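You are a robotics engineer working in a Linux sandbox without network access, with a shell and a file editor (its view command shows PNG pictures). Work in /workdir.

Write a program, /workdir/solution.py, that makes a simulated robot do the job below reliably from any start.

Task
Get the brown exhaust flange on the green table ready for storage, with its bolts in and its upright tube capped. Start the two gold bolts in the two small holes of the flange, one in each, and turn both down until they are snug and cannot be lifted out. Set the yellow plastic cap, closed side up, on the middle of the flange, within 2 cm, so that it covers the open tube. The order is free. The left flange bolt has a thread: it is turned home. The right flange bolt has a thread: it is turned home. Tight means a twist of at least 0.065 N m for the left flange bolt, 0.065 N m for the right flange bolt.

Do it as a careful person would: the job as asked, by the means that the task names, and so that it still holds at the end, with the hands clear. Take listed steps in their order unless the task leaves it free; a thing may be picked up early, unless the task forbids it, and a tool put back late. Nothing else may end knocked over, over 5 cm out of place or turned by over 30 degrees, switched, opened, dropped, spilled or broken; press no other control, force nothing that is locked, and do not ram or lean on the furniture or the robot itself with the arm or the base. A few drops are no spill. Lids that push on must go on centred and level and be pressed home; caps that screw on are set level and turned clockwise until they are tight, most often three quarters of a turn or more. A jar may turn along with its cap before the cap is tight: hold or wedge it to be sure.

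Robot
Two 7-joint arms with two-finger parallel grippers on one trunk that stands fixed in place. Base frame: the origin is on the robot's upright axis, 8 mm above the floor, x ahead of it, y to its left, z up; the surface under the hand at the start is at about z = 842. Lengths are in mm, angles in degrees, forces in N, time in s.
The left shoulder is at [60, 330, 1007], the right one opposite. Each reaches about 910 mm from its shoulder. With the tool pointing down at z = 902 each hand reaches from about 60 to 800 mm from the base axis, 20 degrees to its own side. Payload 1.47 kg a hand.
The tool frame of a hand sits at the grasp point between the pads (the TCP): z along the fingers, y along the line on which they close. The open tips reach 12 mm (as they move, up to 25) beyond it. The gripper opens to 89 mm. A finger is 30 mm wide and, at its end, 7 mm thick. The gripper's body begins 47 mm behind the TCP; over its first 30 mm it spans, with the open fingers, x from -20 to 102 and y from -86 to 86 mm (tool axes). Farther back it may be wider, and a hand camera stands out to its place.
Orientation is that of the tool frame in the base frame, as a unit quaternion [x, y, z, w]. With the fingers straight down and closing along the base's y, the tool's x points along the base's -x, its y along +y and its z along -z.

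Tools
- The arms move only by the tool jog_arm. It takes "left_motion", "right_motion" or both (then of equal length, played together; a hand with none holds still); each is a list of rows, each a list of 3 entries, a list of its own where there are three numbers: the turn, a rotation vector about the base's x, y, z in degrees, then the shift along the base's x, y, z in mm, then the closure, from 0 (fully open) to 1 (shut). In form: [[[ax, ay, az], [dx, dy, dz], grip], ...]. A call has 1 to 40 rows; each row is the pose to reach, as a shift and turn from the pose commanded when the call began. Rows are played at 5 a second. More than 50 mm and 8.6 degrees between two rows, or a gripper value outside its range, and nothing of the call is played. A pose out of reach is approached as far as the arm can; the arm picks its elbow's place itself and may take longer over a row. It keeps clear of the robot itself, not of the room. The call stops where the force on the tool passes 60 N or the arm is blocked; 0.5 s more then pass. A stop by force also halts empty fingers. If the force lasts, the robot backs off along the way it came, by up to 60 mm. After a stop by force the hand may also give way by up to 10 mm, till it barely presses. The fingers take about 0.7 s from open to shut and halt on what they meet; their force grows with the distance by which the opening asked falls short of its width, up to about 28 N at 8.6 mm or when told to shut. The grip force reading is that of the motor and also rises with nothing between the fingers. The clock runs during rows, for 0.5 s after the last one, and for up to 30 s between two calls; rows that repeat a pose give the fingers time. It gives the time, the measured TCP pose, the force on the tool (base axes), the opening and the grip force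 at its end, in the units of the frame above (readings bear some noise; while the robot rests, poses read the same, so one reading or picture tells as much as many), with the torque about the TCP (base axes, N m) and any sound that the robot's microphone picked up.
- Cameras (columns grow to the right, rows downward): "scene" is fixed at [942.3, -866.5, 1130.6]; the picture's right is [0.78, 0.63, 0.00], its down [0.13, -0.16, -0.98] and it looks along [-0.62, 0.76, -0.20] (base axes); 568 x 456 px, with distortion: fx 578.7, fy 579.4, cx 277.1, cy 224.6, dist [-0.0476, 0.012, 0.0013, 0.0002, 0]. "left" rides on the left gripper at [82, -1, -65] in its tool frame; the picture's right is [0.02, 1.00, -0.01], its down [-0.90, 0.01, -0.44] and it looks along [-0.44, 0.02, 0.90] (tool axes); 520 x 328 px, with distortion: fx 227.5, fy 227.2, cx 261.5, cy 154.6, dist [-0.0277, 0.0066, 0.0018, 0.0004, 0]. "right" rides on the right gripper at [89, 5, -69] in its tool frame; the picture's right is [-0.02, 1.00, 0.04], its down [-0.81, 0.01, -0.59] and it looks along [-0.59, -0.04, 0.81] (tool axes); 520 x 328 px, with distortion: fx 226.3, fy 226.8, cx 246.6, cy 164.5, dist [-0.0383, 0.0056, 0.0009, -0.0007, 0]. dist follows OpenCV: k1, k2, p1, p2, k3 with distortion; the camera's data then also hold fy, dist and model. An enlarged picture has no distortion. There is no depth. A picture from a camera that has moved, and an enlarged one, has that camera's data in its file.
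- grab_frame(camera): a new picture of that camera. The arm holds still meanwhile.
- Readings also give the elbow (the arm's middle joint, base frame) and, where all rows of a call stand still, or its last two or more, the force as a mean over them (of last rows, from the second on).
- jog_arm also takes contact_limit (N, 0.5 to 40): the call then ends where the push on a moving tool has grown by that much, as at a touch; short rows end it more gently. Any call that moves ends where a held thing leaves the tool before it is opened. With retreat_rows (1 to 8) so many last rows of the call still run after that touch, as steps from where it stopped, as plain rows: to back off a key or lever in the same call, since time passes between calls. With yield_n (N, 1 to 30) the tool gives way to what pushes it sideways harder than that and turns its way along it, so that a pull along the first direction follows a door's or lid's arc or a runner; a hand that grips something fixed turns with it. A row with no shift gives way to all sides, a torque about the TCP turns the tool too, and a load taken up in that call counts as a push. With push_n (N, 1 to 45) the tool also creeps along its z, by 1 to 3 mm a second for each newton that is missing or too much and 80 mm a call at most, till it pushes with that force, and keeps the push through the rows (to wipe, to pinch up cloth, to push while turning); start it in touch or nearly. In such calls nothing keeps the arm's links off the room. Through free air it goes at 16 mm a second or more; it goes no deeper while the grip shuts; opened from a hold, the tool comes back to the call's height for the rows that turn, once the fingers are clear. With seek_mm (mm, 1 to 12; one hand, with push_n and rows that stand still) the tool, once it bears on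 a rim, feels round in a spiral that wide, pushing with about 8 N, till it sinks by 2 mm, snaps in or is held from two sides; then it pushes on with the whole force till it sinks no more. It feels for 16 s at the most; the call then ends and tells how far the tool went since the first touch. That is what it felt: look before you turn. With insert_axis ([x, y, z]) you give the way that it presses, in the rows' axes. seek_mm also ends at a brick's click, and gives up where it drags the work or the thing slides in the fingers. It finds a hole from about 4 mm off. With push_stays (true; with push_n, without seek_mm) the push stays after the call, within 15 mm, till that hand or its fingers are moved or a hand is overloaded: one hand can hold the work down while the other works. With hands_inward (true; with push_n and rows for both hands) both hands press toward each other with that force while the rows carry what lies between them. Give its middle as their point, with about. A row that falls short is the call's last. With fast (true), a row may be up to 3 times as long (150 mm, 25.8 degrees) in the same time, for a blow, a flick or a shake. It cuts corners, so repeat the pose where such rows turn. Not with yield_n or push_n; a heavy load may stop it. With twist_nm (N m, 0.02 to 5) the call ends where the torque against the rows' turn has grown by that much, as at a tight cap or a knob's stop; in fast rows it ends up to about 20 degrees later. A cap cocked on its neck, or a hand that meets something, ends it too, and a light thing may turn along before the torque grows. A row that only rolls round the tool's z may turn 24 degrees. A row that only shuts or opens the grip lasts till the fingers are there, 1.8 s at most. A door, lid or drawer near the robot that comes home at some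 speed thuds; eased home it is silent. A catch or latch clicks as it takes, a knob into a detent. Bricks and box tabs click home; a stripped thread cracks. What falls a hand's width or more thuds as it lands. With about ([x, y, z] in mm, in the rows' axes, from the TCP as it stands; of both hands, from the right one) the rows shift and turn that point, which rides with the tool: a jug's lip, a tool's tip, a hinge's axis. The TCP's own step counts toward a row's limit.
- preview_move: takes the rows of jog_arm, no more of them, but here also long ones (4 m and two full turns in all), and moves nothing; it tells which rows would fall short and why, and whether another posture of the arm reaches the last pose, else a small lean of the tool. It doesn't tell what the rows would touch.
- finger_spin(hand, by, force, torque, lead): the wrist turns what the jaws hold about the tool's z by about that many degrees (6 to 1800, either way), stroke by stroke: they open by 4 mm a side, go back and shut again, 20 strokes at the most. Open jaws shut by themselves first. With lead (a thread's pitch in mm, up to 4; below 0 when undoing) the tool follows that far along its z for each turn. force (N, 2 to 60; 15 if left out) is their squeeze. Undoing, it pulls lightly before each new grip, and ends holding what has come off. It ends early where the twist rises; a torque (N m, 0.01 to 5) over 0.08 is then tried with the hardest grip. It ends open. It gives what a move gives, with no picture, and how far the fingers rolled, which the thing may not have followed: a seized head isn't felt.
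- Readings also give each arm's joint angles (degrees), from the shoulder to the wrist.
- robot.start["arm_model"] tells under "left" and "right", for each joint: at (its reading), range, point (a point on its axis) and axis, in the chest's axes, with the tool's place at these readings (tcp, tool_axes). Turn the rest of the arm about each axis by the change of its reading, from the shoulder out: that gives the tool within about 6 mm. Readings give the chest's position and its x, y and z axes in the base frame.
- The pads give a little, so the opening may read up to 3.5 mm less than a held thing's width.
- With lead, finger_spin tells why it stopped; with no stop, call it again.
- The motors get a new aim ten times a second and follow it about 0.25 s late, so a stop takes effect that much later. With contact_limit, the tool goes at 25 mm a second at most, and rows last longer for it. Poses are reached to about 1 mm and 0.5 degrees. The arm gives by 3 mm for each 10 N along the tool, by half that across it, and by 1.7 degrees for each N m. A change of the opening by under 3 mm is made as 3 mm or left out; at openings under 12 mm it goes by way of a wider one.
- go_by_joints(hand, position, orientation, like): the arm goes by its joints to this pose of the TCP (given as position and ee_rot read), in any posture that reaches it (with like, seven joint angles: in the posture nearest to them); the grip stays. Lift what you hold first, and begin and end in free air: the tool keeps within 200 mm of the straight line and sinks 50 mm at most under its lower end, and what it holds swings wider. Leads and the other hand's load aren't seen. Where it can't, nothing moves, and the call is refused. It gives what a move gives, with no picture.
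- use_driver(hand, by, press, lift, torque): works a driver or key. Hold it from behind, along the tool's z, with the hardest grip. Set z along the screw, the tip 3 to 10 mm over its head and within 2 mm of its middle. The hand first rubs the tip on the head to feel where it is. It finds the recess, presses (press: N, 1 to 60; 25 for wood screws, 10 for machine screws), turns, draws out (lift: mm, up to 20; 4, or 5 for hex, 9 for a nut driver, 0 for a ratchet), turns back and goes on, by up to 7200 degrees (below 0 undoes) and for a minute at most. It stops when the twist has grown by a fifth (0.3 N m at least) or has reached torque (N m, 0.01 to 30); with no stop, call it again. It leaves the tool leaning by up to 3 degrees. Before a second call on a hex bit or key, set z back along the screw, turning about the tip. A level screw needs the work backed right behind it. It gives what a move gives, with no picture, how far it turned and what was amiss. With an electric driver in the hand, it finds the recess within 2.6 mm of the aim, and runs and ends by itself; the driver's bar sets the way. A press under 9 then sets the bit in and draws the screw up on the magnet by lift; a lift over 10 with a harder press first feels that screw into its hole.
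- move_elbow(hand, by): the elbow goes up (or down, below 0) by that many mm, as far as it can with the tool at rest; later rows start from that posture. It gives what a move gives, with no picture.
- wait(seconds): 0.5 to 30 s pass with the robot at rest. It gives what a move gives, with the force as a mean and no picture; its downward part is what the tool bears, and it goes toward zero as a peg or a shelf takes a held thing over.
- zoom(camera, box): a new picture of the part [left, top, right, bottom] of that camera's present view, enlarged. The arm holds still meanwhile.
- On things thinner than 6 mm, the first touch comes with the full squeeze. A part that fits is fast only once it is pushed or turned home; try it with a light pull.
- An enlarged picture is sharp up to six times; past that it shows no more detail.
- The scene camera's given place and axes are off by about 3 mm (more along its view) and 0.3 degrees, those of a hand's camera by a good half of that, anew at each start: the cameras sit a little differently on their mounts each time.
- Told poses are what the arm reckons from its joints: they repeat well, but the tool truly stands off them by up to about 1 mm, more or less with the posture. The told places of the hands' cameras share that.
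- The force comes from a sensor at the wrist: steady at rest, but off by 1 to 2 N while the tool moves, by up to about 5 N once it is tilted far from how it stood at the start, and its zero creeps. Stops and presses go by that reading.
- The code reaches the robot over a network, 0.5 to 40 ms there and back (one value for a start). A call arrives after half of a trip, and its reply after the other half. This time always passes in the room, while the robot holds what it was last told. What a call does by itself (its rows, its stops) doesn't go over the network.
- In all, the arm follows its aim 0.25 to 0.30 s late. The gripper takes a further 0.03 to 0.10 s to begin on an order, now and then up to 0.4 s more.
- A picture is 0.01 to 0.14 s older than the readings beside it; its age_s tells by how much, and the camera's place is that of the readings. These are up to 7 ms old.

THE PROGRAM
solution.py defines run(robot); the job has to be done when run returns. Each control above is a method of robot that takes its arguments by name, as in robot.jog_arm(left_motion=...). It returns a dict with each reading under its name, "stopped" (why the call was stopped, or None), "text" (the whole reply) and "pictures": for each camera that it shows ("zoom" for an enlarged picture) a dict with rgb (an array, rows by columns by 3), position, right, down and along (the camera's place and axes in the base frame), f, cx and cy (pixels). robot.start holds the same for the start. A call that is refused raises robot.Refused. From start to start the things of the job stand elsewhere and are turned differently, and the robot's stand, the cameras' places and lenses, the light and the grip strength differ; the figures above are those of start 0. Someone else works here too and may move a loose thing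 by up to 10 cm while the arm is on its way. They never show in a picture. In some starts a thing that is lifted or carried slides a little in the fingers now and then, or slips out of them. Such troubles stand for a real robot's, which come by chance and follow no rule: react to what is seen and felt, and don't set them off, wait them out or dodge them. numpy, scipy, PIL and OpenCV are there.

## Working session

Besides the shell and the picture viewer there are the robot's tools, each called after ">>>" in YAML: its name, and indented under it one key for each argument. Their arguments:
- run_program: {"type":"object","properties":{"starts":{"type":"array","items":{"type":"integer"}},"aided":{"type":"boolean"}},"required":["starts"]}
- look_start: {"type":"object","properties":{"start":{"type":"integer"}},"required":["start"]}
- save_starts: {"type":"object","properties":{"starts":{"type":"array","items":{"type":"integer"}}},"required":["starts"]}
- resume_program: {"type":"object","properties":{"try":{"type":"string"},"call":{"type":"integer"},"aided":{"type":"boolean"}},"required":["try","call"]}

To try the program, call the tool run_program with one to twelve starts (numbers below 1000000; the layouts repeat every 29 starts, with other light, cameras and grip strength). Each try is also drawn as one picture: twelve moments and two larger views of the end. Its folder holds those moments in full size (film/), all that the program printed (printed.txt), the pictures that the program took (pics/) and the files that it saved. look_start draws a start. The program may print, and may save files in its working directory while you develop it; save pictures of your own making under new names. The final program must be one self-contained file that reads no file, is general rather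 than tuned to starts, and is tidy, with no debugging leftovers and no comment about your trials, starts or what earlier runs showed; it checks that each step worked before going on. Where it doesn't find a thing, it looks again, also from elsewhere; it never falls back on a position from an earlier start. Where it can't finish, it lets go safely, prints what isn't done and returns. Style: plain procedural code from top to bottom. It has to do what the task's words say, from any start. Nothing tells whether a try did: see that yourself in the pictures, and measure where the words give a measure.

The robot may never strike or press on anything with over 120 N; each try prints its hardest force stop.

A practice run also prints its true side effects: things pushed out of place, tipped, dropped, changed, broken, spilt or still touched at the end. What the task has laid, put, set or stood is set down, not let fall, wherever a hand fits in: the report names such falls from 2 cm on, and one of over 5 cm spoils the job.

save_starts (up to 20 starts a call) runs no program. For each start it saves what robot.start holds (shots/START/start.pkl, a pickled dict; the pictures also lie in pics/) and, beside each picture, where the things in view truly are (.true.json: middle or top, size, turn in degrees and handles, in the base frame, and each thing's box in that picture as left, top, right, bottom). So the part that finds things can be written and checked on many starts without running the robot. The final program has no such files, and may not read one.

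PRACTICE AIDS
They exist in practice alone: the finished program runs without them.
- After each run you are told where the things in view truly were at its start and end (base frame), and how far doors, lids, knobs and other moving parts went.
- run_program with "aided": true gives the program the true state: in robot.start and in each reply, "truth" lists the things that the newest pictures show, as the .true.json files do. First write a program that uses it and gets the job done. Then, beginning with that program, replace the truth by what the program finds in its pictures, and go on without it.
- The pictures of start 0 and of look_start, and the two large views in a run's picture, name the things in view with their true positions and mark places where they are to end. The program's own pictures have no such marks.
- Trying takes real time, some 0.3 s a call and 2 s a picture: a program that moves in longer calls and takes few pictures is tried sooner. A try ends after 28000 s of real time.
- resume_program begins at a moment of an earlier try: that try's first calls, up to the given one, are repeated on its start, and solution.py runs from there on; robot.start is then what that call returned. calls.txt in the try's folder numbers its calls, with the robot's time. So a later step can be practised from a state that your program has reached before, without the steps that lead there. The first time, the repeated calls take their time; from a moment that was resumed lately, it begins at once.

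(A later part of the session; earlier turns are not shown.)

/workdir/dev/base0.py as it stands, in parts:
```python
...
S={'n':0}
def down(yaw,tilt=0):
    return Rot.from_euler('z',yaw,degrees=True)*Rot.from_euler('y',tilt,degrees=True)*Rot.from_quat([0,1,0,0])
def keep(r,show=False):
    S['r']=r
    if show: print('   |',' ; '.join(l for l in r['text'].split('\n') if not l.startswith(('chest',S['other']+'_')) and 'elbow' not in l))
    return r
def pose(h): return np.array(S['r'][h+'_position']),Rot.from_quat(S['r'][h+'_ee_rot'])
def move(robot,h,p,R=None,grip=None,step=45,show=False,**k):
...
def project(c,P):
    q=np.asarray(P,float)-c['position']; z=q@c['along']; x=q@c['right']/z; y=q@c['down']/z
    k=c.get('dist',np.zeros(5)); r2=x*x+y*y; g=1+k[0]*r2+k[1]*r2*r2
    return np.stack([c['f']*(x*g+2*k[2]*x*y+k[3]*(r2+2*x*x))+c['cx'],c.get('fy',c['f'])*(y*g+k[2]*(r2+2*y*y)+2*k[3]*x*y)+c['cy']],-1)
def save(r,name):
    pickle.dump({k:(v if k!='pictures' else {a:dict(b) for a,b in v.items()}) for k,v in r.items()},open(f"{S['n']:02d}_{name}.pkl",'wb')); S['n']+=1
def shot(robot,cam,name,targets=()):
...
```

```bash
cd /workdir && ls runs/003_start0 runs/003_start0/pics | head -100 | tr '\n' ' '; head -c 5000 runs/003_start0/printed.txt; head -12 runs/003_start0/calls.txt
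```

```text
runs/003_start0: 00_sc.pkl 01_sc_F.pkl 02_sc_B2.pkl 03_sc_C.pkl 04_f1.pkl 05_f1_F.pkl 06_f1_B.pkl 07_f2.pkl 08_f2_F.pkl 09_f2_B.pkl 10_b1.pkl 11_b1_B.pkl 12_shut.pkl 13_shut_T.pkl 14_hand.pkl 15_hand_T.pkl calls.txt film film.png pics printed.txt solution.py  runs/003_start0/pics: 000_left.json 000_left.png 000_right.json 000_right.png 000_scene.json 000_scene.png 001_scene.json 001_scene.png 002_zoom.json 002_zoom.png 003_zoom.json 003_zoom.png 004_zoom.json 004_zoom.png 009_right.json 009_right.png 010_zoom.json 010_zoom.png 011_zoom.json 011_zoom.png 013_right.json 013_right.png 014_zoom.json 014_zoom.png 015_zoom.json 015_zoom.png 018_right.json 018_right.png 019_zoom.json 019_zoom.png 030_right.json 030_right.png 031_zoom.json 031_zoom.png 032_scene.json 032_scene.png 033_zoom.json 033_zoom.png sc F [282, 232, 411, 361] (453, 568, 3) 2027.5 39.9 -26.0 [-0.6173  0.7604 -0.202 ] [-0.6173  0.7604 -0.202 ]
sc B2 [338, 325, 391, 378] (453, 568, 3) 4909.3 -459.9 -851.5 [-0.6173  0.7604 -0.202 ] [-0.6173  0.7604 -0.202 ]
sc C [286, 339, 374, 426] (453, 568, 3) 2985.0 9.5 -590.1 [-0.6173  0.7604 -0.202 ] [-0.6173  0.7604 -0.202 ]
dict_keys(['stopped', 'text', 'taken', 'truth', 'pictures']) taken
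dict_keys(['stopped', 'text', 'time', 'left_position', 'left_ee_rot', 'left_force', 'left_moment', 'left_width', 'left_grasp_force', 'left_joint angles', 'left_elbow', 'right_position', 'right_ee_rot', 'right_force', 'right_moment', 'right_width', 'right_grasp_force', 'right_joint angles', 'right_elbow', "left joints allow a turn about the tool's z of", 'chest position', 'chest axes', 'truth', 'pictures']) []
time: 2.8
left_position: [350.4, 299.2, 1180.0]
left_ee_rot: [-0.001, 1.0, 0.0, 0.0]
left_force: [-0.1, -0.1, 0.1]
left_moment: [0.0, -0.02, 0.0]
left_width: 88.8
left_grasp_force: 0.1
left_joint angles: [23.1, -31.7, -10.4, 109.8, -5.6, 101.4, -166.7]
left_elbow: [-38.0, 382.0, 1282.9]
right_position: [423.7, -459.2, 1157.7]
right_ee_rot: [0.0, 1.0, 0.0, 0.0]
right_force: [-0.1, 0.1, 0.1]
right_moment: [-0.01, -0.01, 0.0]
right_width: 88.8
right_grasp_force: 0.1
right_joint angles: [-57.0, -18.2, 29.4, 101.1, 8.8, 94.7, 151.9]
right_elbow: [56.2, -276.0, 1299.8]
left joints allow a turn about the tool's z of: [90.0, -360.0]
chest position: [-0.1, 0.0, 1006.8]
chest axes: [[1.0, 0.0, 0.0], [0.0, 1.0, 0.0], [0.0, 0.0, 1.0]]
   | time: 6.6 ; right_position: [487.8, -310.9, 1123.3] ; right_ee_rot: [0.442, 0.897, 0.0, -0.002] ; right_force: [-0.1, 0.0, 0.2] ; right_moment: [0.0, -0.03, 0.0] ; right_width: 88.8 ; right_grasp_force: 0.1 ; right_joint angles: [-141.6, -88.8, 26.3, 91.3, 84.4, 153.8, 175.2] ; right hand out of reach, approached as far as the arm can: row 1 (row 1: joint 7 at its end (1 is at the shoulder); short by 39.0 mm and 7.0 degrees) ; right joints allow a turn about the tool's z of: [0.0, -360.0]
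f1 F [258, 0, 405, 108] (327, 520, 3) 648.9 7.3 489.6 [ 0.3241 -0.4894 -0.8097] [ 0.3241 -0.4894 -0.8097]
f1 B [245, 7, 292, 54] (327, 520, 3) 1504.1 110.6 1067.6 [ 0.3241 -0.4894 -0.8097] [ 0.3241 -0.4894 -0.8097]
   | time: 8.2 ; right_position: [487.4, -310.7, 1122.4] ; right_ee_rot: [0.442, 0.897, 0.001, -0.001] ; right_force: [-0.2, 0.1, 0.2] ; right_moment: [0.0, -0.02, 0.0] ; right_width: 88.8 ; right_grasp_force: 0.1 ; right_joint angles: [-141.5, -88.9, 26.4, 91.5, 84.4, 153.7, 175.2] ; right hand out of reach, approached as far as the arm can: row 1 (row 1: joint 7 at its end (1 is at the shoulder); short by 23.0 mm and 8.0 degrees) ; right joints allow a turn about the tool's z of: [0.0, -360.0]
f2 F [258, 0, 405, 109] (327, 520, 3) 642.8 9.7 485.0 [ 0.3245 -0.4886 -0.8099] [ 0.3245 -0.4886 -0.8099]
f2 B [245, 7, 292, 54] (327, 520, 3) 1504.1 110.6 1067.6 [ 0.3246 -0.4886 -0.8099] [ 0.3245 -0.4886 -0.8099]
   | time: 8.9 ; right_position: [487.4, -310.7, 1122.5] ; right_ee_rot: [0.442, 0.897, 0.001, -0.001] ; right_force: [-0.2, 0.1, 0.2] ; right_moment: [-0.01, -0.03, 0.0] ; right_width: 88.8 ; right_grasp_force: 0.2 ; right_joint angles: [-141.5, -88.9, 26.4, 91.5, 84.4, 153.7, 175.2] ; right hand out of reach, approached as far as the arm can: row 1 (row 1: joint 7 at its end (1 is at the shoulder); short by 19.0 mm and 8.0 degrees) ; right joints allow a turn about the tool's z of: [0.0, -360.0]
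   | time: 10.2 ; right_position: [487.4, -310.7, 1122.5] ; right_ee_rot: [0.445, 0.895, 0.0, -0.002] ; right_force: [-0.3, 0.1, 0.2] ; right_moment: [-0.01, -0.04, 0.0] ; right_width: 44.8 ; right_grasp_force: 0.0 ; right_joint angles: [-141.5, -88.9, 26.4, 91.5, 84.3, 153.7, 175.6] ; right hand out of reach, approached as far as the arm can: row 1 (row 1: joint 7 at its end (1 is at the shoulder); short by 25.0 mm and 8.0 degrees) ; right joints allow a turn about the tool's z of: [0.0, -360.0]
b1 B [245, 7, 292, 54] (327, 520, 3) 1504.1 110.6 1067.6 [ 0.3208 -0.4914 -0.8097] [ 0.3208 -0.4914 -0.8097]
   | time: 11.0 ; right_position: [487.4, -310.7, 1122.5] ; right_ee_rot: [0.445, 0.895, 0.0, -0.002] ; right_force: [-0.3, 0.2, 0.2] ; right_moment: [-0.03, -0.04, 0.0] ; right_width: 44.8 ; right_grasp_force: 0.0 ; right_joint angles: [-141.5, -88.9, 26.4, 91.5, 84.3, 153.7, 175.6] ; right hand out of reach, approached as far as the arm can: row 1 (row 1: joint 7 at its end (1 is at the shoulder); short by 19.0 mm and 7.0 degrees) ; right joints allow a turn about the tool's z of: [0.0, -360.0]
0.2 70.8 0.1 [488.3, -311.7, 1122.7]
0.4 53.5 0.1 [488.3, -311.7, 1122.7]
0.6 35.6 0.0 [488.3, -311.7, 1122.7]
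0.7 26.9 0.0 [488.3, -311.7, 1122.7]
0.8 17.6 0.1 [488.3, -311.7, 1122.7]
0.9 9.5 0.0 [488.3, -311.7, 1122.7]
1.0 0.0 22.6 [488.3, -311.7, 1122.7]
shut T [183, 168, 308, 293] (327, 520, 3) 585.7 262.6 -9.0 [ 0.3206 -0.4914 -0.8098] [ 0.3206 -0.4914 -0.8098]
hand T [165, 0, 383, 161] (453, 568, 31 0.0 s grab_frame
2 0.0 s zoom
3 0.1 s zoom
4 0.1 s zoom
5 2.8 s jog_arm
6 5.8 s jog_arm
7 6.6 s jog_arm
8 6.6 s grab_frame
9 6.6 s zoom
10 6.6 s zoom
11 8.2 s jog_arm
12 8.2 s grab_frame
```

```bash
cd /workdir && cat > dev/mont.py <<'E'
import sys
from PIL import Image, ImageDraw
out,cols,scale=sys.argv[1],int(sys.argv[2]),float(sys.argv[3])
ims=[Image.open(f).convert('RGB') for f in sys.argv[4:]]
ims=[i.resize((int(i.width*scale),int(i.height*scale)),Image.LANCZOS) for i in ims]
w=max(i.width for i in ims);h=max(i.height for i in ims)
M=Image.new('RGB',(w*cols,h*((len(ims)+cols-1)//cols)))
for k,i in enumerate(ims):
    M.paste(i,((k%cols)*w,(k//cols)*h)); ImageDraw.Draw(M).text(((k%cols)*w+2,(k//cols)*h+2),sys.argv[4+k].replace('runs/','').replace('pics/','')[-30:],fill=(0,255,255))
M.save(out)
E
python3 dev/mont.py dev/v.png 2 1 runs/003_start0/pics/00[234]_zoom.png runs/003_start0/pics/033_zoom.png
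```

```text
(no output)
```

View /workdir/dev/v.png

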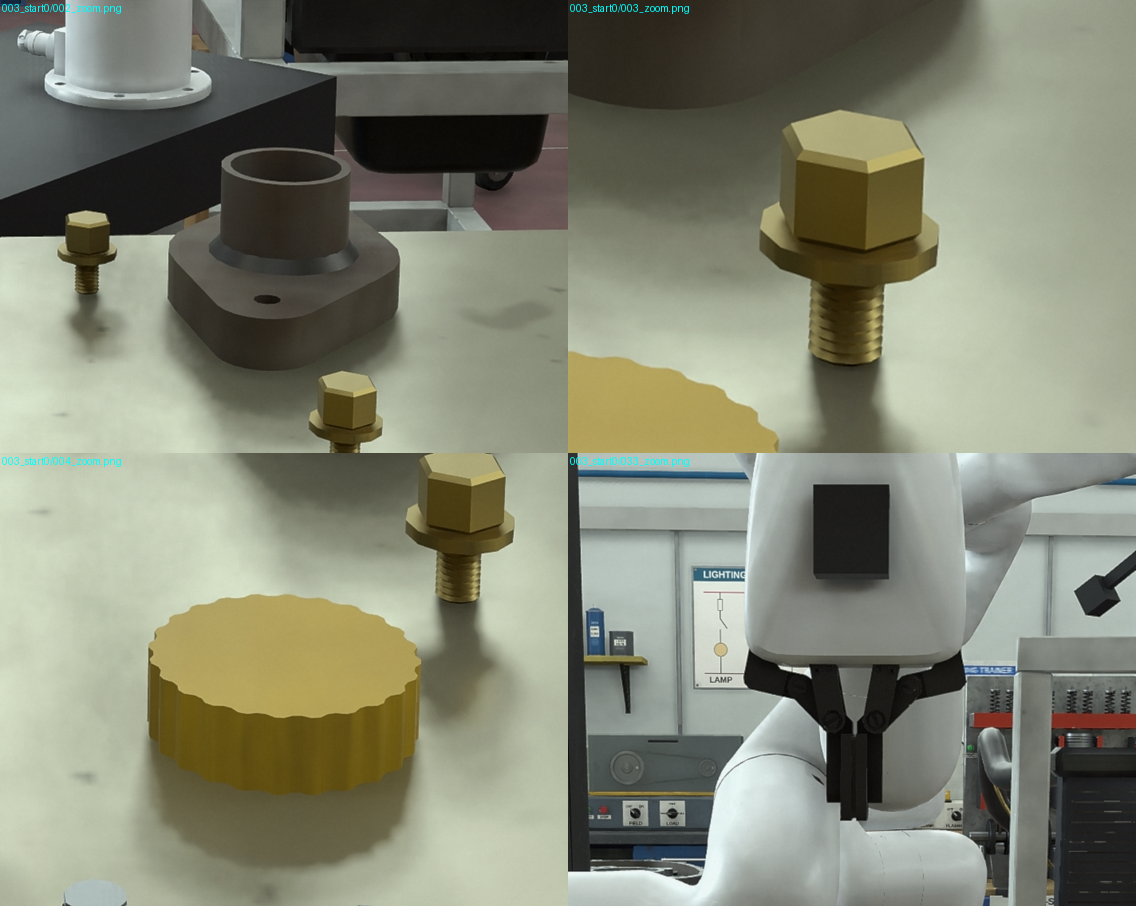

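```bash
cd /workdir && cat >> dev/base0.py <<'E'
def heading(h,p): return np.degrees(np.arctan2(p[1]-(330 if h=='left' else -330),p[0]-60))
def yawtilt(R):
    M=R.as_matrix(); y=M[:,1]; yaw=np.degrees(np.arctan2(-y[0],y[1]))
    f=np.array([np.cos(np.radians(yaw)),np.sin(np.radians(yaw)),0])
    return yaw,-np.degrees(np.arctan2(M[:,2]@f,-M[2,2]))
def go(robot,h,p,yaw=None,tilt=0,grip=None,step=45,show=False,**k):
    p0,R0=pose(h); p=np.array(p,float)
    if grip is not None: S['g']=grip
    y0,t0=yawtilt(R0)
    if yaw is None: yaw=y0
    y0=heading(h,p0)+(y0-heading(h,p0))%360; y1=heading(h,p)+(yaw-heading(h,p))%360
    n=int(max(1,np.ceil(np.linalg.norm(p-p0)/step),np.ceil(np.hypot(y1-y0,tilt-t0)/8.2)))
    rows=[[list((down(y0+(y1-y0)*i/n,t0+(tilt-t0)*i/n)*R0.inv()).as_rotvec(degrees=True)),list((p-p0)*i/n),S['g']] for i in range(1,n+1)]
    r=keep(robot.jog_arm(**{h+'_motion':rows},**k),show)
    if r['stopped'] or 'out of reach' in r['text']: print('STOP',r['stopped'],[l for l in r['text'].split('\n') if 'reach' in l])
    return r
E
sed -i "/print(name,nm,box/d" dev/base0.py
cat dev/base0.py > solution.py; cat >> solution.py <<'E'
def run(robot):
    S['other']='left'; S['g']=0; keep(robot.start); h='right'
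    T={t['name']:t for t in robot.start['truth']}
    F=np.array(T['exhaust flange']['centre']); B=np.array(T['left flange bolt']['centre']); C=np.array(T['reservoir cap']['centre']);B2=np.array(T['right flange bolt']['centre'])
    r=move(robot,'left',[350,300,1180])
    go(robot,h,[F[0],F[1],1100],195,show=True)
    shot(robot,h,'hi',[('F',F,90)])
    for y in (195,150,240,285):
        go(robot,h,[F[0],F[1],960],y,show=False)
        shot(robot,h,f'f{y}',[('F',F,70),('B',B,22)])
    go(robot,h,[B[0],B[1],960],252)
    go(robot,h,[B[0],B[1],910],252,grip=0.5,show=True)
    shot(robot,h,'b1',[('B',B,22)])
    go(robot,h,[B[0],B[1],960],200,grip=1)
    p,R=pose(h)
    shot(robot,h,'shut',[('T',p,30)])
    shot(robot,'scene','hand',[('T',p+[0,0,70],130)])
    go(robot,h,[B[0],B[1],960],200+20,grip=0)
    shot(robot,'scene','hand',[('T',p+[0,0,70],130)])
    go(robot,h,[B[0],B[1],960],200+100,grip=0)
    shot(robot,'scene','hand',[('T',p+[0,0,70],130)])
    go(robot,h,[650,-330,960],180,grip=0)
    p,R=pose(h)
    for z in (860,900,960,1100):
      for tilt in (0,20):
        r=robot.preview_move(right_motion=[[list((down(180,tilt)*R.inv()).as_rotvec(degrees=True)),[x-p[0],0,z-p[2]],0] for x in (650,1000)])
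        print(z,tilt,r['text'])
    print(r.keys())
E
```

```text
(no output)
```

>>> run_program:
  starts: [0]
  aided: true

```text
start 0: the program ran to its end; ended at 28 s after 44 calls; force stops 0; side effects: none; picture: runs/004_start0/film.png
truly, at the start (base frame, mm): exhaust flange middle [533.0, -207.0, 869.0], turned -64.0 degrees; reservoir cap middle [638.0, -404.0, 850.0], turned 90.0 degrees; fourth spark plug middle [471.0, -485.0, 979.0], turned 23.0 degrees; third spark plug middle [387.0, -521.0, 979.0], turned 23.0 degrees; second spark plug middle [303.0, -558.0, 979.0], turned 23.0 degrees; cylinder head middle [329.0, -503.0, 904.0], turned 23.0 degrees; left flange bolt middle [468.0, -251.0, 857.0], turned -48.0 degrees; right flange bolt middle [634.0, -329.0, 857.0], turned -48.0 degrees; bolt dish middle [600.0, -609.0, 851.0], turned 46.0 degrees; bucket tappet middle [437.0, -716.0, 857.0], turned 93.0 degrees; m-ten bolt middle [685.0, -527.0, 860.0], turned 25.0 degrees; m-ten bolt middle [722.0, -507.0, 860.0], turned 67.0 degrees; bucket tappet middle [444.0, -765.0, 857.0], turned 96.0 degrees; m-ten bolt middle [724.0, -565.0, 860.0], turned 58.0 degrees
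truly, at the end (base frame, mm): exhaust flange middle [533.0, -207.0, 869.0], turned -64.0 degrees; reservoir cap middle [638.0, -404.0, 850.0], turned 90.0 degrees; right flange bolt middle [634.0, -329.0, 857.0], turned -48.0 degrees; connecting rod middle [823.0, -282.0, 853.0], turned 20.0 degrees; m-ten bolt middle [722.0, -507.0, 860.0], turned 67.0 degrees; left flange bolt middle [468.0, -251.0, 857.0], turned -48.0 degrees; feeler gauge middle [764.0, -174.0, 847.0], turned 100.0 degrees; m-ten bolt middle [685.0, -527.0, 860.0], turned 25.0 degrees; fourth spark plug middle [471.0, -485.0, 979.0], turned 23.0 degrees; m-ten bolt middle [774.0, -530.0, 860.0], turned 15.0 degrees; m-ten bolt middle [724.0, -565.0, 860.0], turned 58.0 degrees; spanner middle [887.0, -374.0, 845.0], turned 36.0 degrees; bolt dish middle [600.0, -609.0, 851.0], turned 46.0 degrees; third spark plug middle [387.0, -521.0, 979.0], turned 23.0 degrees; cylinder head middle [329.0, -503.0, 904.0], turned 23.0 degrees; bearing shell middle [763.0, 32.0, 851.0], turned -65.0 degrees
   | time: 8.3 ; right_position: [532.7, -206.8, 1100.4] ; right_ee_rot: [0.991, 0.132, -0.002, 0.0] ; right_force: [-0.1, 0.1, -0.1] ; right_moment: [-0.02, -0.02, 0.0] ; right_width: 88.8 ; right_grasp_force: 0.1 ; right_joint angles: [-20.4, 3.2, 36.3, 91.9, -1.9, 85.7, 0.8] ; right joints allow a turn about the tool's z of: [170.0, -170.0]
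   | time: 19.1 ; right_position: [468.5, -249.7, 909.7] ; right_ee_rot: [0.808, 0.589, 0.001, 0.0] ; right_force: [-0.3, 0.1, 0.1] ; right_moment: [-0.01, -0.05, 0.0] ; right_width: 44.8 ; right_grasp_force: 0.0 ; right_joint angles: [-29.8, -8.1, 40.0, 133.7, 6.6, 52.5, -66.3] ; right joints allow a turn about the tool's z of: [280.0, -110.0]
860 0 right hand would fall short: row 2 (row 2: the arm is stretched; short by 223.0 mm and 0.0 degrees; no clear posture reaches the last pose from here)
860 20 right hand would fall short: row 2 (row 2: the arm is stretched; short by 138.0 mm and 0.0 degrees; no clear posture reaches the last pose from here)
900 0 right hand would fall short: row 2 (row 2: the arm is stretched; short by 231.0 mm and 0.0 degrees; no clear posture reaches the last pose from here)
900 20 right hand would fall short: row 2 (row 2: the arm is stretched; short by 143.0 mm and 0.0 degrees; no clear posture reaches the last pose from here)
960 0 right hand would fall short: row 2 (row 2: the arm is stretched; short by 247.0 mm and 0.0 degrees; no clear posture reaches the last pose from here)
960 20 right hand would fall short: row 2 (row 2: the arm is stretched; short by 155.0 mm and 0.0 degrees; no clear posture reaches the last pose from here)
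1100 0 right hand would fall short: row 2 (row 2: the arm is stretched; short by 311.0 mm and 0.0 degrees; no clear posture reaches the last pose from here)
1100 20 right hand would fall short: row 2 (row 2: the arm is stretched; short by 207.0 mm and 0.0 degrees; no clear posture reaches the last pose from here)
dict_keys(['stopped', 'text', 'right hand would fall short', 'truth', 'pictures'])
```

```bash
cd /workdir; ls runs/004_start0/pics/*.png | tr '\n' ' ' | sed 's/runs.004_start0.pics.//g'; cd runs/004_start0/pics; python3 /workdir/dev/mont.py /workdir/dev/v.png 3 1 $(ls *.png | grep -v ^000 | head -18 | sed -n '1,8p;15,18p')
```

```text
000_left.png 000_right.png 000_scene.png 004_right.png 005_zoom.png 007_right.png 008_zoom.png 009_zoom.png 011_right.png 012_zoom.png 013_zoom.png 016_right.png 017_zoom.png 018_zoom.png 020_right.png 021_zoom.png 022_zoom.png 025_right.png 026_zoom.png 029_right.png 030_zoom.png 031_scene.png 032_zoom.png 034_scene.png 035_zoom.png 037_scene.png 038_zoom.png 
```

View /workdir/dev/v.png

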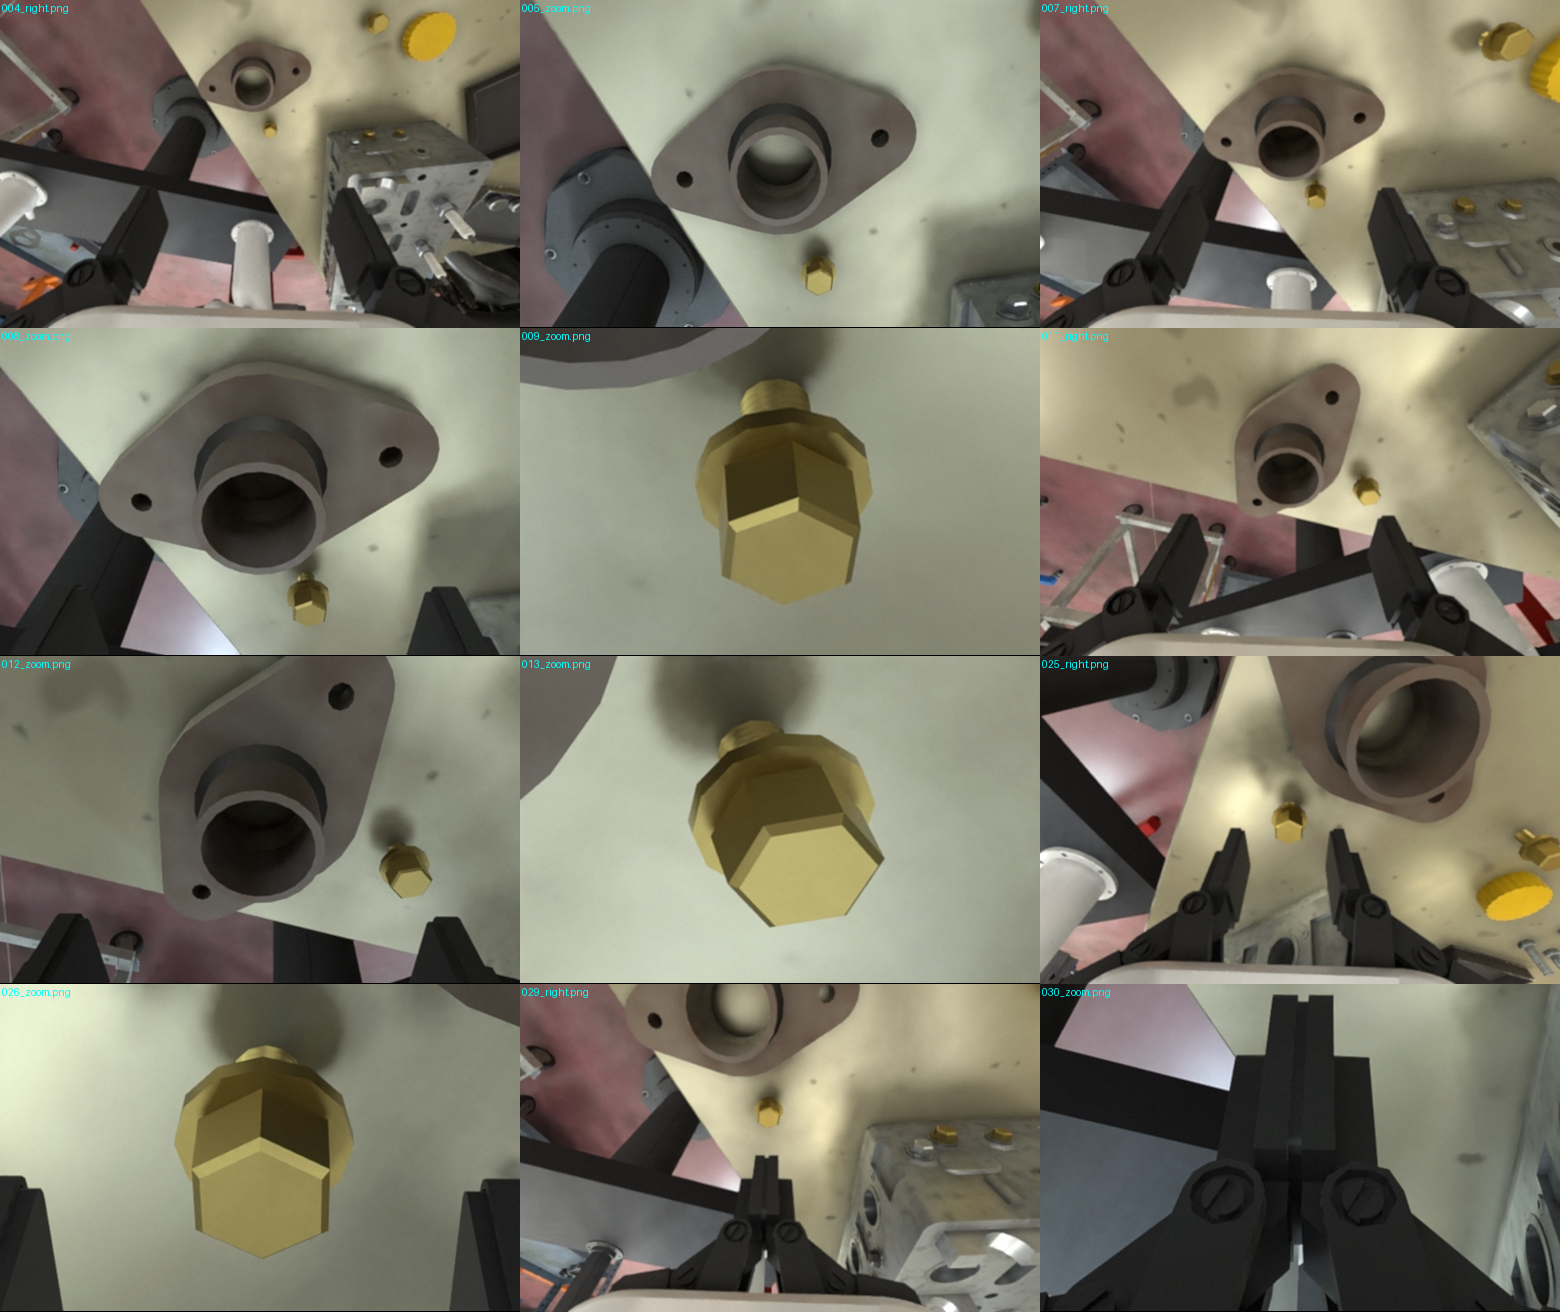

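```bash
cd /workdir && cat > dev/meas.py <<'E'
import sys,glob; sys.path.insert(0,'/workdir/dev')
from base0 import *
from scipy.optimize import least_squares
from scipy.ndimage import map_coordinates
def load(f):
    r=pickle.load(open(f,'rb')); return list(r['pictures'].values())[0]
d='runs/004_start0/'
Fs=[load(f) for f in sorted(glob.glob(d+'*_F.pkl'))]
Bs=[load(f) for f in sorted(glob.glob(d+'*_B.pkl'))]
def corr(c,e):
    M=np.stack([c['right'],c['down'],c['along']],1); M2=M@Rot.from_rotvec(e[3:],degrees=True).as_matrix()
    return dict(c,position=c['position']+M@e[:3],right=M2[:,0],down=M2[:,1],along=M2[:,2])
def circ(c,r,z,a): return np.stack([c[0]+r*np.cos(a),c[1]+r*np.sin(a),z+0*a],1)
A=np.linspace(0,2*np.pi,48,endpoint=False)
names='fx fy fyaw half hr zp zt ro ri Rb Re de bx by byaw bz af cr cz z0'.split()
x0=np.array([533,-207,-64,57,4.5,862,897,25,22,46,20,57,468,-251,-48,873,7.5,12,860,842]+[0]*6,float)
def curves(x,kind,cam,eps=0):
    p=dict(zip(names,x)); out=[]; a=A+eps
    if kind=='F':
        c=np.array([p['fx'],p['fy']]); y=np.radians(p['fyaw']); u=np.array([np.cos(y),np.sin(y)])
        for s in(1,-1): out.append(circ(c+s*u*p['half'],p['hr'],p['zp'],a))
        out.append(circ(c,p['ro'],p['zt'],a)); out.append(circ(c,p['ri'],p['zt'],a))
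        th=np.arccos((p['Rb']-p['Re'])/p['de'])
        for o in(0,np.pi):
            e=c+p['de']*u*np.cos(o)
            out.append(circ(e,p['Re'],p['zp'],y+o+np.linspace(-1,1,12)*th+eps))
            out.append(circ(c,p['Rb'],p['zp'],y+o+np.pi/2+np.linspace(-1,1,8)*(np.pi/2-th)+eps))
            for s in(1,-1):
                n=np.array([y+o+s*th]); P=circ(e,p['Re'],p['zp'],n);Q=circ(c,p['Rb'],p['zp'],n)
                out.append(P+(Q-P)*(np.linspace(.1,.9,10)+eps)[:,None])
    else:
        c=np.array([p['bx'],p['by']]); V=circ(c,p['af']/np.cos(np.pi/6),p['bz'],np.radians(p['byaw']+60*np.arange(7)))
        for i in range(6): out.append(V[i]+(V[i+1]-V[i])*(np.linspace(.15,.85,6)+eps)[:,None])
        out.append(circ(c,p['cr'],p['cz'],a))
    return np.vstack(out)
x=x0.copy(); views=[('F',c) for c in Fs]+[('B',c) for c in Bs]
for it,rng in enumerate([3,3,2,1.5,1,1,.7,.7,.5,.5]):
    obs=[]
    for kind,c in views:
        cc=corr(c,x[-6:]); P=curves(x,kind,cc); u=project(cc,P); t=project(cc,curves(x,kind,cc,1e-3))-u; t/=np.linalg.norm(t,axis=1)[:,None]; n=t[:,::-1]*[1,-1]
        sc=c['f']/((P.mean(0)-c['position'])@c['along']); s=np.arange(-rng*sc-1,rng*sc+1,.25)
        q=u[:,None]+n[:,None]*s[None,:,None]; im=cv2.GaussianBlur(np.log(c['rgb']+15.),(0,0),1)
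        pr=np.stack([map_coordinates(im[...,k],[q[...,1],q[...,0]],order=1,mode='nearest') for k in range(3)],-1)
        g=np.linalg.norm(pr[:,4:]-pr[:,:-4],axis=2); k=g.argmax(1); w=(g.max(1)>.03)*(1 if kind=='F' or it>3 else 1e-3)
        obs.append((u+n*s[k+2][:,None],n,w/sc))
    def res(x):
        return np.concatenate([((project(corr(c,x[-6:]),curves(x,kind,c))-o)*n).sum(1)*w for (kind,c),(o,n,w) in zip(views,obs)]+[(x-x0)[:-3]*.05,x[-3:]*.5])
    x=least_squares(res,x,loss='cauchy',f_scale=rng/5).x
    if it==3: x[12:14]=x0[12:14]+x[:2]-x0[:2]; x[15]+=x[6]-897; x[18]+=x[6]-897
print({n:round(v,2) for n,v in zip(names,x.tolist())},x[-6:].round(2))
ims=[]
for kind,c in views:
    im=c['rgb'].copy()
    for u in project(corr(c,x[-6:]),curves(x,kind,c)): cv2.circle(im,(int(u[0]*16),int(u[1]*16)),12,(0,255,0),-1,cv2.LINE_AA,4)
    ims.append(im[:327,60:460,::-1])
cv2.imwrite('dev/v.png',np.vstack([np.hstack(ims[1:5]),np.hstack(ims[5:9])]))
E
python3 dev/meas.py; cd runs/004_start0/pics; python3 /workdir/dev/mont.py /workdir/dev/v2.png 3 1 032_zoom.png 035_zoom.png 038_zoom.png; cat 032_zoom.json
```

```text
{'fx': 533.26, 'fy': -206.69, 'fyaw': -63.73, 'half': 57.11, 'hr': 4.66, 'zp': 863.09, 'zt': 898.12, 'ro': 21.72, 'ri': 21.72, 'Rb': 45.81, 'Re': 20.22, 'de': 56.62, 'bx': 468.31, 'by': -250.75, 'byaw': -47.73, 'bz': 874.42, 'af': 7.53, 'cr': 11.92, 'cz': 858.79, 'z0': 842.0} [-0.06  2.57 -2.16 -0.17  0.04 -0.02]
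{"position": [942.3, -866.5, 1130.6], "right": [0.7764, 0.6303, 0.0], "down": [0.1273, -0.1568, -0.9794], "along": [-0.6173, 0.7604, -0.202], "f": 1354.6, "cx": 251.2, "cy": 330.3, "age_s": 0.019}
```

View /workdir/dev/v.png

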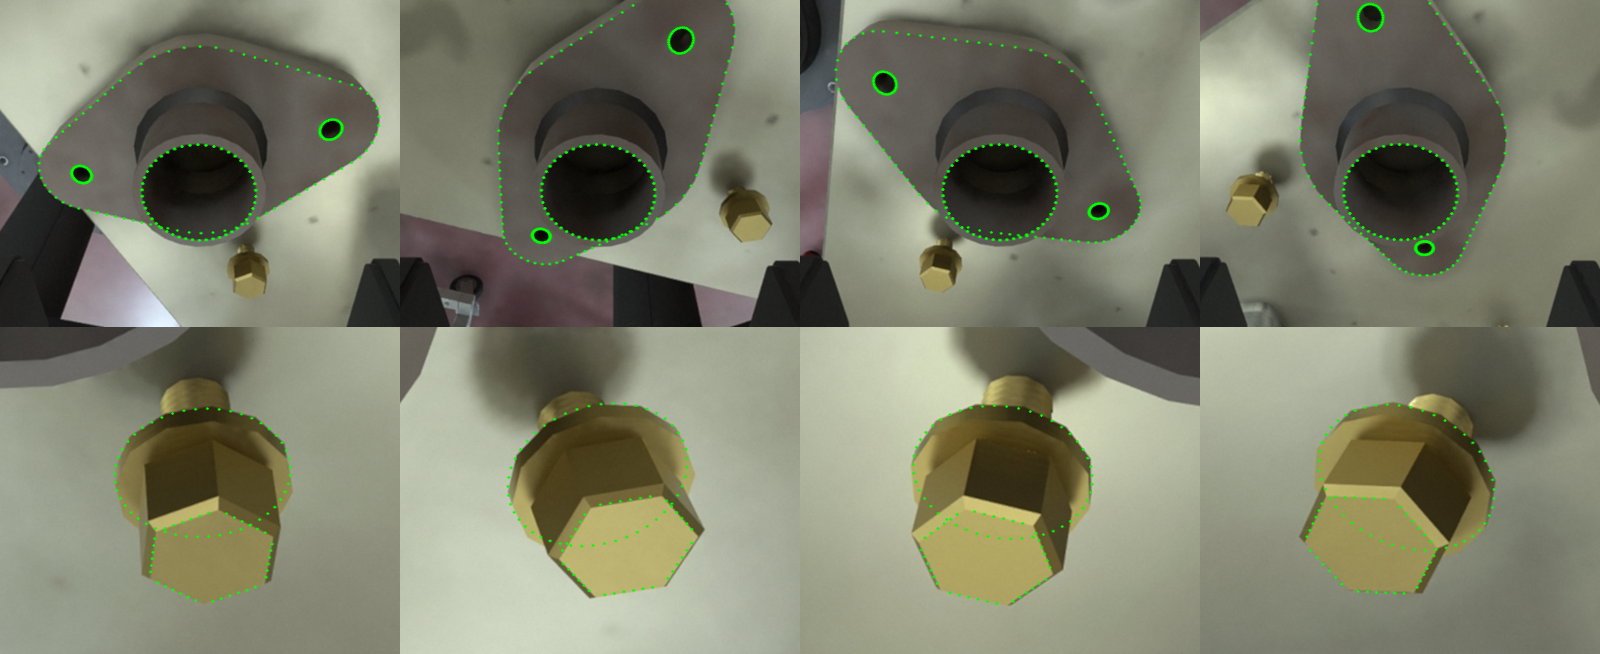

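View /workdir/dev/v2.png

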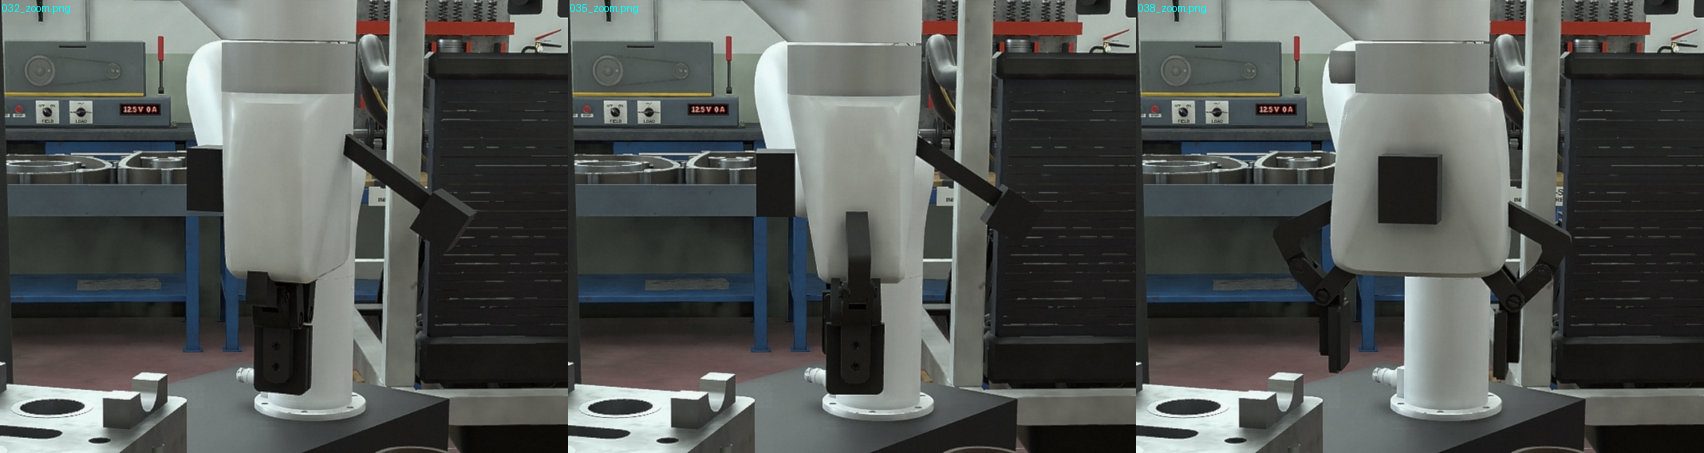

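```bash
cd /workdir && cat dev/base0.py > solution.py; cat >> solution.py <<'E'
def tr(r,n):
    for t in r.get('truth',[]):
        if any(k in t['name'] for k in n): print('      T',t['name'],t['centre'],t['yaw'],t['tilt'],{k:v for k,v in t.items() if k not in('name','centre','yaw','tilt','box','size')})
def run(robot):
    S['other']='left'; S['g']=0; keep(robot.start); h='right'
    F=np.array([533.26,-206.69,869]);B=np.array([468.3,-250.75,857]); y=np.radians(-63.73); u=np.array([np.cos(y),np.sin(y),0])
    r=move(robot,'left',[350,300,1180])
    go(robot,h,[B[0],B[1],1100],252,grip=0.6)
    go(robot,h,[B[0],B[1],910],252)
    go(robot,h,[B[0],B[1],886],252,step=10,show=True)
    keep(robot.jog_arm(right_motion=[[[0,0,0],[0,0,0],1]]),True); S['g']=1
    tr(shot(robot,h,'g',[('B',B,25)]),['left fl'])
    go(robot,h,[B[0],B[1],960],252,step=25,show=True)
    H=F+57*u; H[2]=862
    go(robot,h,[H[0],H[1],960],206,step=25)
    go(robot,h,[H[0],H[1],910],206,step=15,show=True)
    tr(shot(robot,h,'h',[('B',H+[0,0,10],25)]),['left fl'])
    go(robot,h,[H[0],H[1],890],206,step=2,show=True,contact_limit=4)
    tr(shot(robot,h,'h',[('B',H+[0,0,10],25)]),['left fl'])
    keep(robot.jog_arm(right_motion=[[[0,0,0],[0,0,0],1]]*3,push_n=8,seek_mm=3),True)
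    tr(shot(robot,h,'h',[('B',H+[0,0,10],25)]),['flange'])
    for i in range(6):
        r=keep(robot.finger_spin(hand=h,by=360 if i<1 else 1800,lead=1.5,force=20,torque=0.12),True)
        tr(shot(robot,h,'s',[('B',H+[0,0,10],25)]),['left fl','exh'])
        if i==0: print(r.keys())
        if r['stopped'] or 'twist' in r['text']: break
    shot(robot,'scene','e',[('B',H+[0,0,10],40)])
E
```

```text
(no output)
```

>>> run_program:
  starts: [0]
  aided: true

```text
start 0: the program ran to its end; ended at 282 s after 35 calls; force stops 0; side effects: the hand isn't clear of stud flange; picture: runs/005_start0/film.png
truly, at the start (base frame, mm): exhaust flange middle [533.0, -207.0, 869.0], turned -64.0 degrees; reservoir cap middle [638.0, -404.0, 850.0], turned 90.0 degrees; fourth spark plug middle [471.0, -485.0, 979.0], turned 23.0 degrees; third spark plug middle [387.0, -521.0, 979.0], turned 23.0 degrees; second spark plug middle [303.0, -558.0, 979.0], turned 23.0 degrees; cylinder head middle [329.0, -503.0, 904.0], turned 23.0 degrees; left flange bolt middle [468.0, -251.0, 857.0], turned -48.0 degrees; right flange bolt middle [634.0, -329.0, 857.0], turned -48.0 degrees; bolt dish middle [600.0, -609.0, 851.0], turned 46.0 degrees; bucket tappet middle [437.0, -716.0, 857.0], turned 93.0 degrees; m-ten bolt middle [685.0, -527.0, 860.0], turned 25.0 degrees; m-ten bolt middle [722.0, -507.0, 860.0], turned 67.0 degrees; bucket tappet middle [444.0, -765.0, 857.0], turned 96.0 degrees; m-ten bolt middle [724.0, -565.0, 860.0], turned 58.0 degrees
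truly, at the end (base frame, mm): exhaust flange middle [543.0, -200.0, 869.0], turned -78.0 degrees; reservoir cap middle [638.0, -404.0, 850.0], turned 90.0 degrees; left flange bolt middle [555.0, -256.0, 863.0], turned -107.0 degrees; right flange bolt middle [634.0, -329.0, 857.0], turned -48.0 degrees; feeler gauge middle [764.0, -174.0, 847.0], turned 100.0 degrees; fourth spark plug middle [471.0, -485.0, 979.0], turned 23.0 degrees; connecting rod middle [823.0, -282.0, 853.0], turned 20.0 degrees; m-ten bolt middle [685.0, -527.0, 860.0], turned 25.0 degrees; m-ten bolt middle [722.0, -507.0, 860.0], turned 67.0 degrees; third spark plug middle [387.0, -521.0, 979.0], turned 23.0 degrees; cylinder head middle [329.0, -503.0, 904.0], turned 23.0 degrees; m-ten bolt middle [774.0, -530.0, 860.0], turned 15.0 degrees; m-ten bolt middle [724.0, -565.0, 860.0], turned 58.0 degrees; bearing shell middle [763.0, 32.0, 851.0], turned -65.0 degrees; bolt dish middle [600.0, -609.0, 851.0], turned 46.0 degrees; spanner middle [887.0, -374.0, 845.0], turned 36.0 degrees
, 'left_width', 'left_grasp_force', 'left_joint angles', 'left_elbow', 'right_position', 'right_ee_rot', 'right_force', 'right_mean force', 'right_moment', 'right_width', 'right_grasp_force', 'right_joint angles', 'right_elbow', 'chest position', 'chest axes', 'fingers rolled', 'strokes', 'truth', 'pictures'])
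   | time: 122.9 ; right_position: [557.3, -253.5, 901.7] ; right_ee_rot: [-0.305, 0.952, -0.001, 0.007] ; right_force: [-0.4, 0.1, 0.2] ; right_mean force: [-0.35, 0.18, 0.04] ; right_moment: [-0.02, -0.06, 0.0] ; right_width: 26.0 ; right_grasp_force: 0.1 ; right_joint angles: [14.7, 9.9, -6.2, 116.4, 1.3, 53.1, 152.3] ; fingers rolled: 1070.0 ; strokes: 7
      T exhaust flange [534.0, -201.0, 869.0] -66.0 0 {'foot_top_z': [842.0, 897.0]}
      T left flange bolt [557.0, -253.0, 872.0] -84.0 0 {'foot_top_z': [856.0, 887.0]}
   | time: 191.2 ; right_position: [556.3, -255.3, 896.3] ; right_ee_rot: [-0.299, 0.954, -0.008, 0.001] ; right_force: [0.4, 0.2, 0.1] ; right_mean force: [0.45, 0.14, 0.12] ; right_moment: [-0.02, 0.06, -0.01] ; right_width: 26.0 ; right_grasp_force: 0.1 ; right_joint angles: [16.4, 10.4, -7.9, 116.5, 0.7, 53.0, 153.5] ; fingers rolled: 1080.0 ; strokes: 7
      T exhaust flange [534.0, -203.0, 869.0] -67.0 0 {'foot_top_z': [842.0, 897.0]}
      T left flange bolt [557.0, -255.0, 867.0] -85.0 0 {'foot_top_z': [852.0, 883.0]}
   | time: 250.5 ; right_position: [554.9, -255.5, 892.7] ; right_ee_rot: [-0.294, 0.956, -0.004, -0.005] ; right_force: [0.2, 0.0, -0.1] ; right_mean force: [0.22, 0.08, -0.13] ; right_moment: [0.0, 0.04, 0.01] ; right_width: 26.0 ; right_grasp_force: 0.0 ; right_joint angles: [17.1, 11.0, -8.7, 116.3, 1.4, 53.4, 153.5] ; fingers rolled: 900.0 ; strokes: 6
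      T exhaust flange [534.0, -202.0, 869.0] -68.0 0 {'foot_top_z': [842.0, 897.0]}
      T left flange bolt [555.0, -255.0, 864.0] 94.0 0 {'foot_top_z': [848.0, 879.0]}
   | time: 281.8 ; right_position: [555.8, -255.6, 891.7] ; right_ee_rot: [0.994, 0.11, -0.005, 0.004] ; right_force: [0.1, 0.3, -0.1] ; right_mean force: [0.1, 0.25, -0.09] ; right_moment: [-0.05, 0.02, 0.0] ; right_width: 26.0 ; right_grasp_force: 0.0 ; right_joint angles: [4.2, 11.1, 4.7, 116.1, -1.7, 53.4, -2.7] ; fingers rolled: 183.0 ; strokes: 4 ; stopped: the twist at the wrist rose to the torque asked for
      T exhaust flange [543.0, -200.0, 869.0] -78.0 0 {'foot_top_z': [842.0, 897.0]}
      T left flange bolt [555.0, -256.0, 863.0] -107.0 0 {'foot_top_z': [847.0, 878.0]}
```

```bash
cd /workdir; head -22 runs/005_start0/printed.txt | sed 's/right_//g; s/joint angles[^;]*;//; s/ee_rot[^;]*;//' | cut -c1-600; cd runs/005_start0/pics; python3 /workdir/dev/mont.py /workdir/dev/v.png 4 0.75 $(ls *zoom.png | sed -n '1,6p;9,12p')
```

```text
   | time: 12.2 ; position: [468.0, -250.5, 886.8] ;  force: [-0.2, 0.2, 0.1] ; moment: [-0.02, -0.03, 0.0] ; width: 35.6 ; grasp_force: 0.1 ;  right joints allow a turn about the tool's z of: [240.0, -110.0]
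   | time: 13.4 ; position: [467.9, -250.5, 886.8] ;  force: [-0.3, 0.2, 0.3] ; mean force: [-0.24, 0.18, 0.2] ; moment: [-0.02, -0.02, 0.0] ; width: 16.8 ; grasp_force: 27.7 ;  right joints allow a turn about the tool's z of: [240.0, -110.0]
      T left flange bolt [468.0, -250.0, 857.0] -48.0 1 {'foot_top_z': [842.0, 873.0]}
   | time: 14.5 ; position: [467.6, -251.0, 959.3] ;  force: [-0.2, 0.2, -0.4] ; moment: [-0.03, -0.03, 0.0] ; width: 16.8 ; grasp_force: 27.5 ;  right joints allow a turn about the tool's z of: [280.0, -110.0]
   | time: 17.6 ; position: [558.7, -258.2, 909.7] ;  force: [-0.2, 0.2, -0.1] ; moment: [-0.03, -0.02, 0.0] ; width: 16.8 ; grasp_force: 28.5 ;  right joints allow a turn about the tool's z of: [190.0, -160.0]
      T left flange bolt [559.0, -258.0, 880.0] -94.0 1 {'foot_top_z': [865.0, 896.0]}
   | time: 18.9 ; position: [558.8, -257.8, 907.3] ;  force: [1.1, 0.3, -0.1] ; moment: [0.01, 0.0, -0.01] ; width: 16.8 ; grasp_force: 27.6 ;  right joints allow a turn about the tool's z of: [190.0, -160.0] ; stopped in row 4 (right hand): the force on the tool changed by as much as was asked; the commanded pose now lies on the row's line, as far along as the tool got
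STOP stopped in row 4 (right hand): the force on the tool changed by as much as was asked; the commanded pose now lies on the row's line, as far along as the tool got []
      T left flange bolt [559.0, -257.0, 878.0] -94.0 0 {'foot_top_z': [862.0, 893.0]}
   | time: 36.1 ; position: [556.8, -254.8, 906.6] ;  force: [-1.3, -2.9, 7.6] ; mean force: [-0.57, -0.09, 7.66] ; moment: [-0.12, -0.06, 0.01] ; width: 16.8 ; grasp_force: 27.6 ;  right joints allow a turn about the tool's z of: [190.0, -200.0] ; the right tool went since the first touch: [-2.4, 3.0, -0.5]
      T exhaust flange [533.0, -202.0, 869.0] -66.0 0 {'foot_top_z': [842.0, 897.0]}
      T left flange bolt [557.0, -254.0, 878.0] -95.0 0 {'foot_top_z': [862.0, 893.0]}
      T right flange bolt [634.0, -329.0, 857.0] -48.0 0 {'foot_top_z': [842.0, 873.0]}
   | time: 62.9 ; position: [557.7, -253.9, 905.6] ;  force: [-0.3, 0.0, -0.1] ; mean force: [-0.33, 0.0, -0.09] ; moment: [-0.01, -0.05, 0.01] ; width: 26.0 ; grasp_force: 0.0 ;  fingers rolled: 360.0 ; strokes: 4
      T exhaust flange [533.0, -202.0, 869.0] -66.0 0 {'foot_top_z': [842.0, 897.0]}
      T left flange bolt [557.0, -254.0, 876.0] -94.0 0 {'foot_top_z': [861.0, 892.0]}
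dict_keys(['stopped', 'text', 'time', 'left_position', 'left_ee_rot', 'left_force', 'left_mean force', 'left_moment', 'left_width', 'left_grasp_force', 'left_joint angles', 'left_elbow', 'position', 'ee_rot', 'force', 'mean force', 'moment', 'width', 'grasp_force', 'joint angles', 'elbow', 'chest position', 'chest axes', 'fingers rolled', 'strokes', 'truth', 'pictures'])
   | time: 122.9 ; position: [557.3, -253.5, 901.7] ;  force: [-0.4, 0.1, 0.2] ; mean force: [-0.35, 0.18, 0.04] ; moment: [-0.02, -0.06, 0.0] ; width: 26.0 ; grasp_force: 0.1 ;  fingers rolled: 1070.0 ; strokes: 7
      T exhaust flange [534.0, -201.0, 869.0] -66.0 0 {'foot_top_z': [842.0, 897.0]}
      T left flange bolt [557.0, -253.0, 872.0] -84.0 0 {'foot_top_z': [856.0, 887.0]}
   | time: 191.2 ; position: [556.3, -255.3, 896.3] ;  force: [0.4, 0.2, 0.1] ; mean force: [0.45, 0.14, 0.12] ; moment: [-0.02, 0.06, -0.01] ; width: 26.0 ; grasp_force: 0.1 ;  fingers rolled: 1080.0 ; strokes: 7
      T exhaust flange [534.0, -203.0, 869.0] -67.0 0 {'foot_top_z': [842.0, 897.0]}
```

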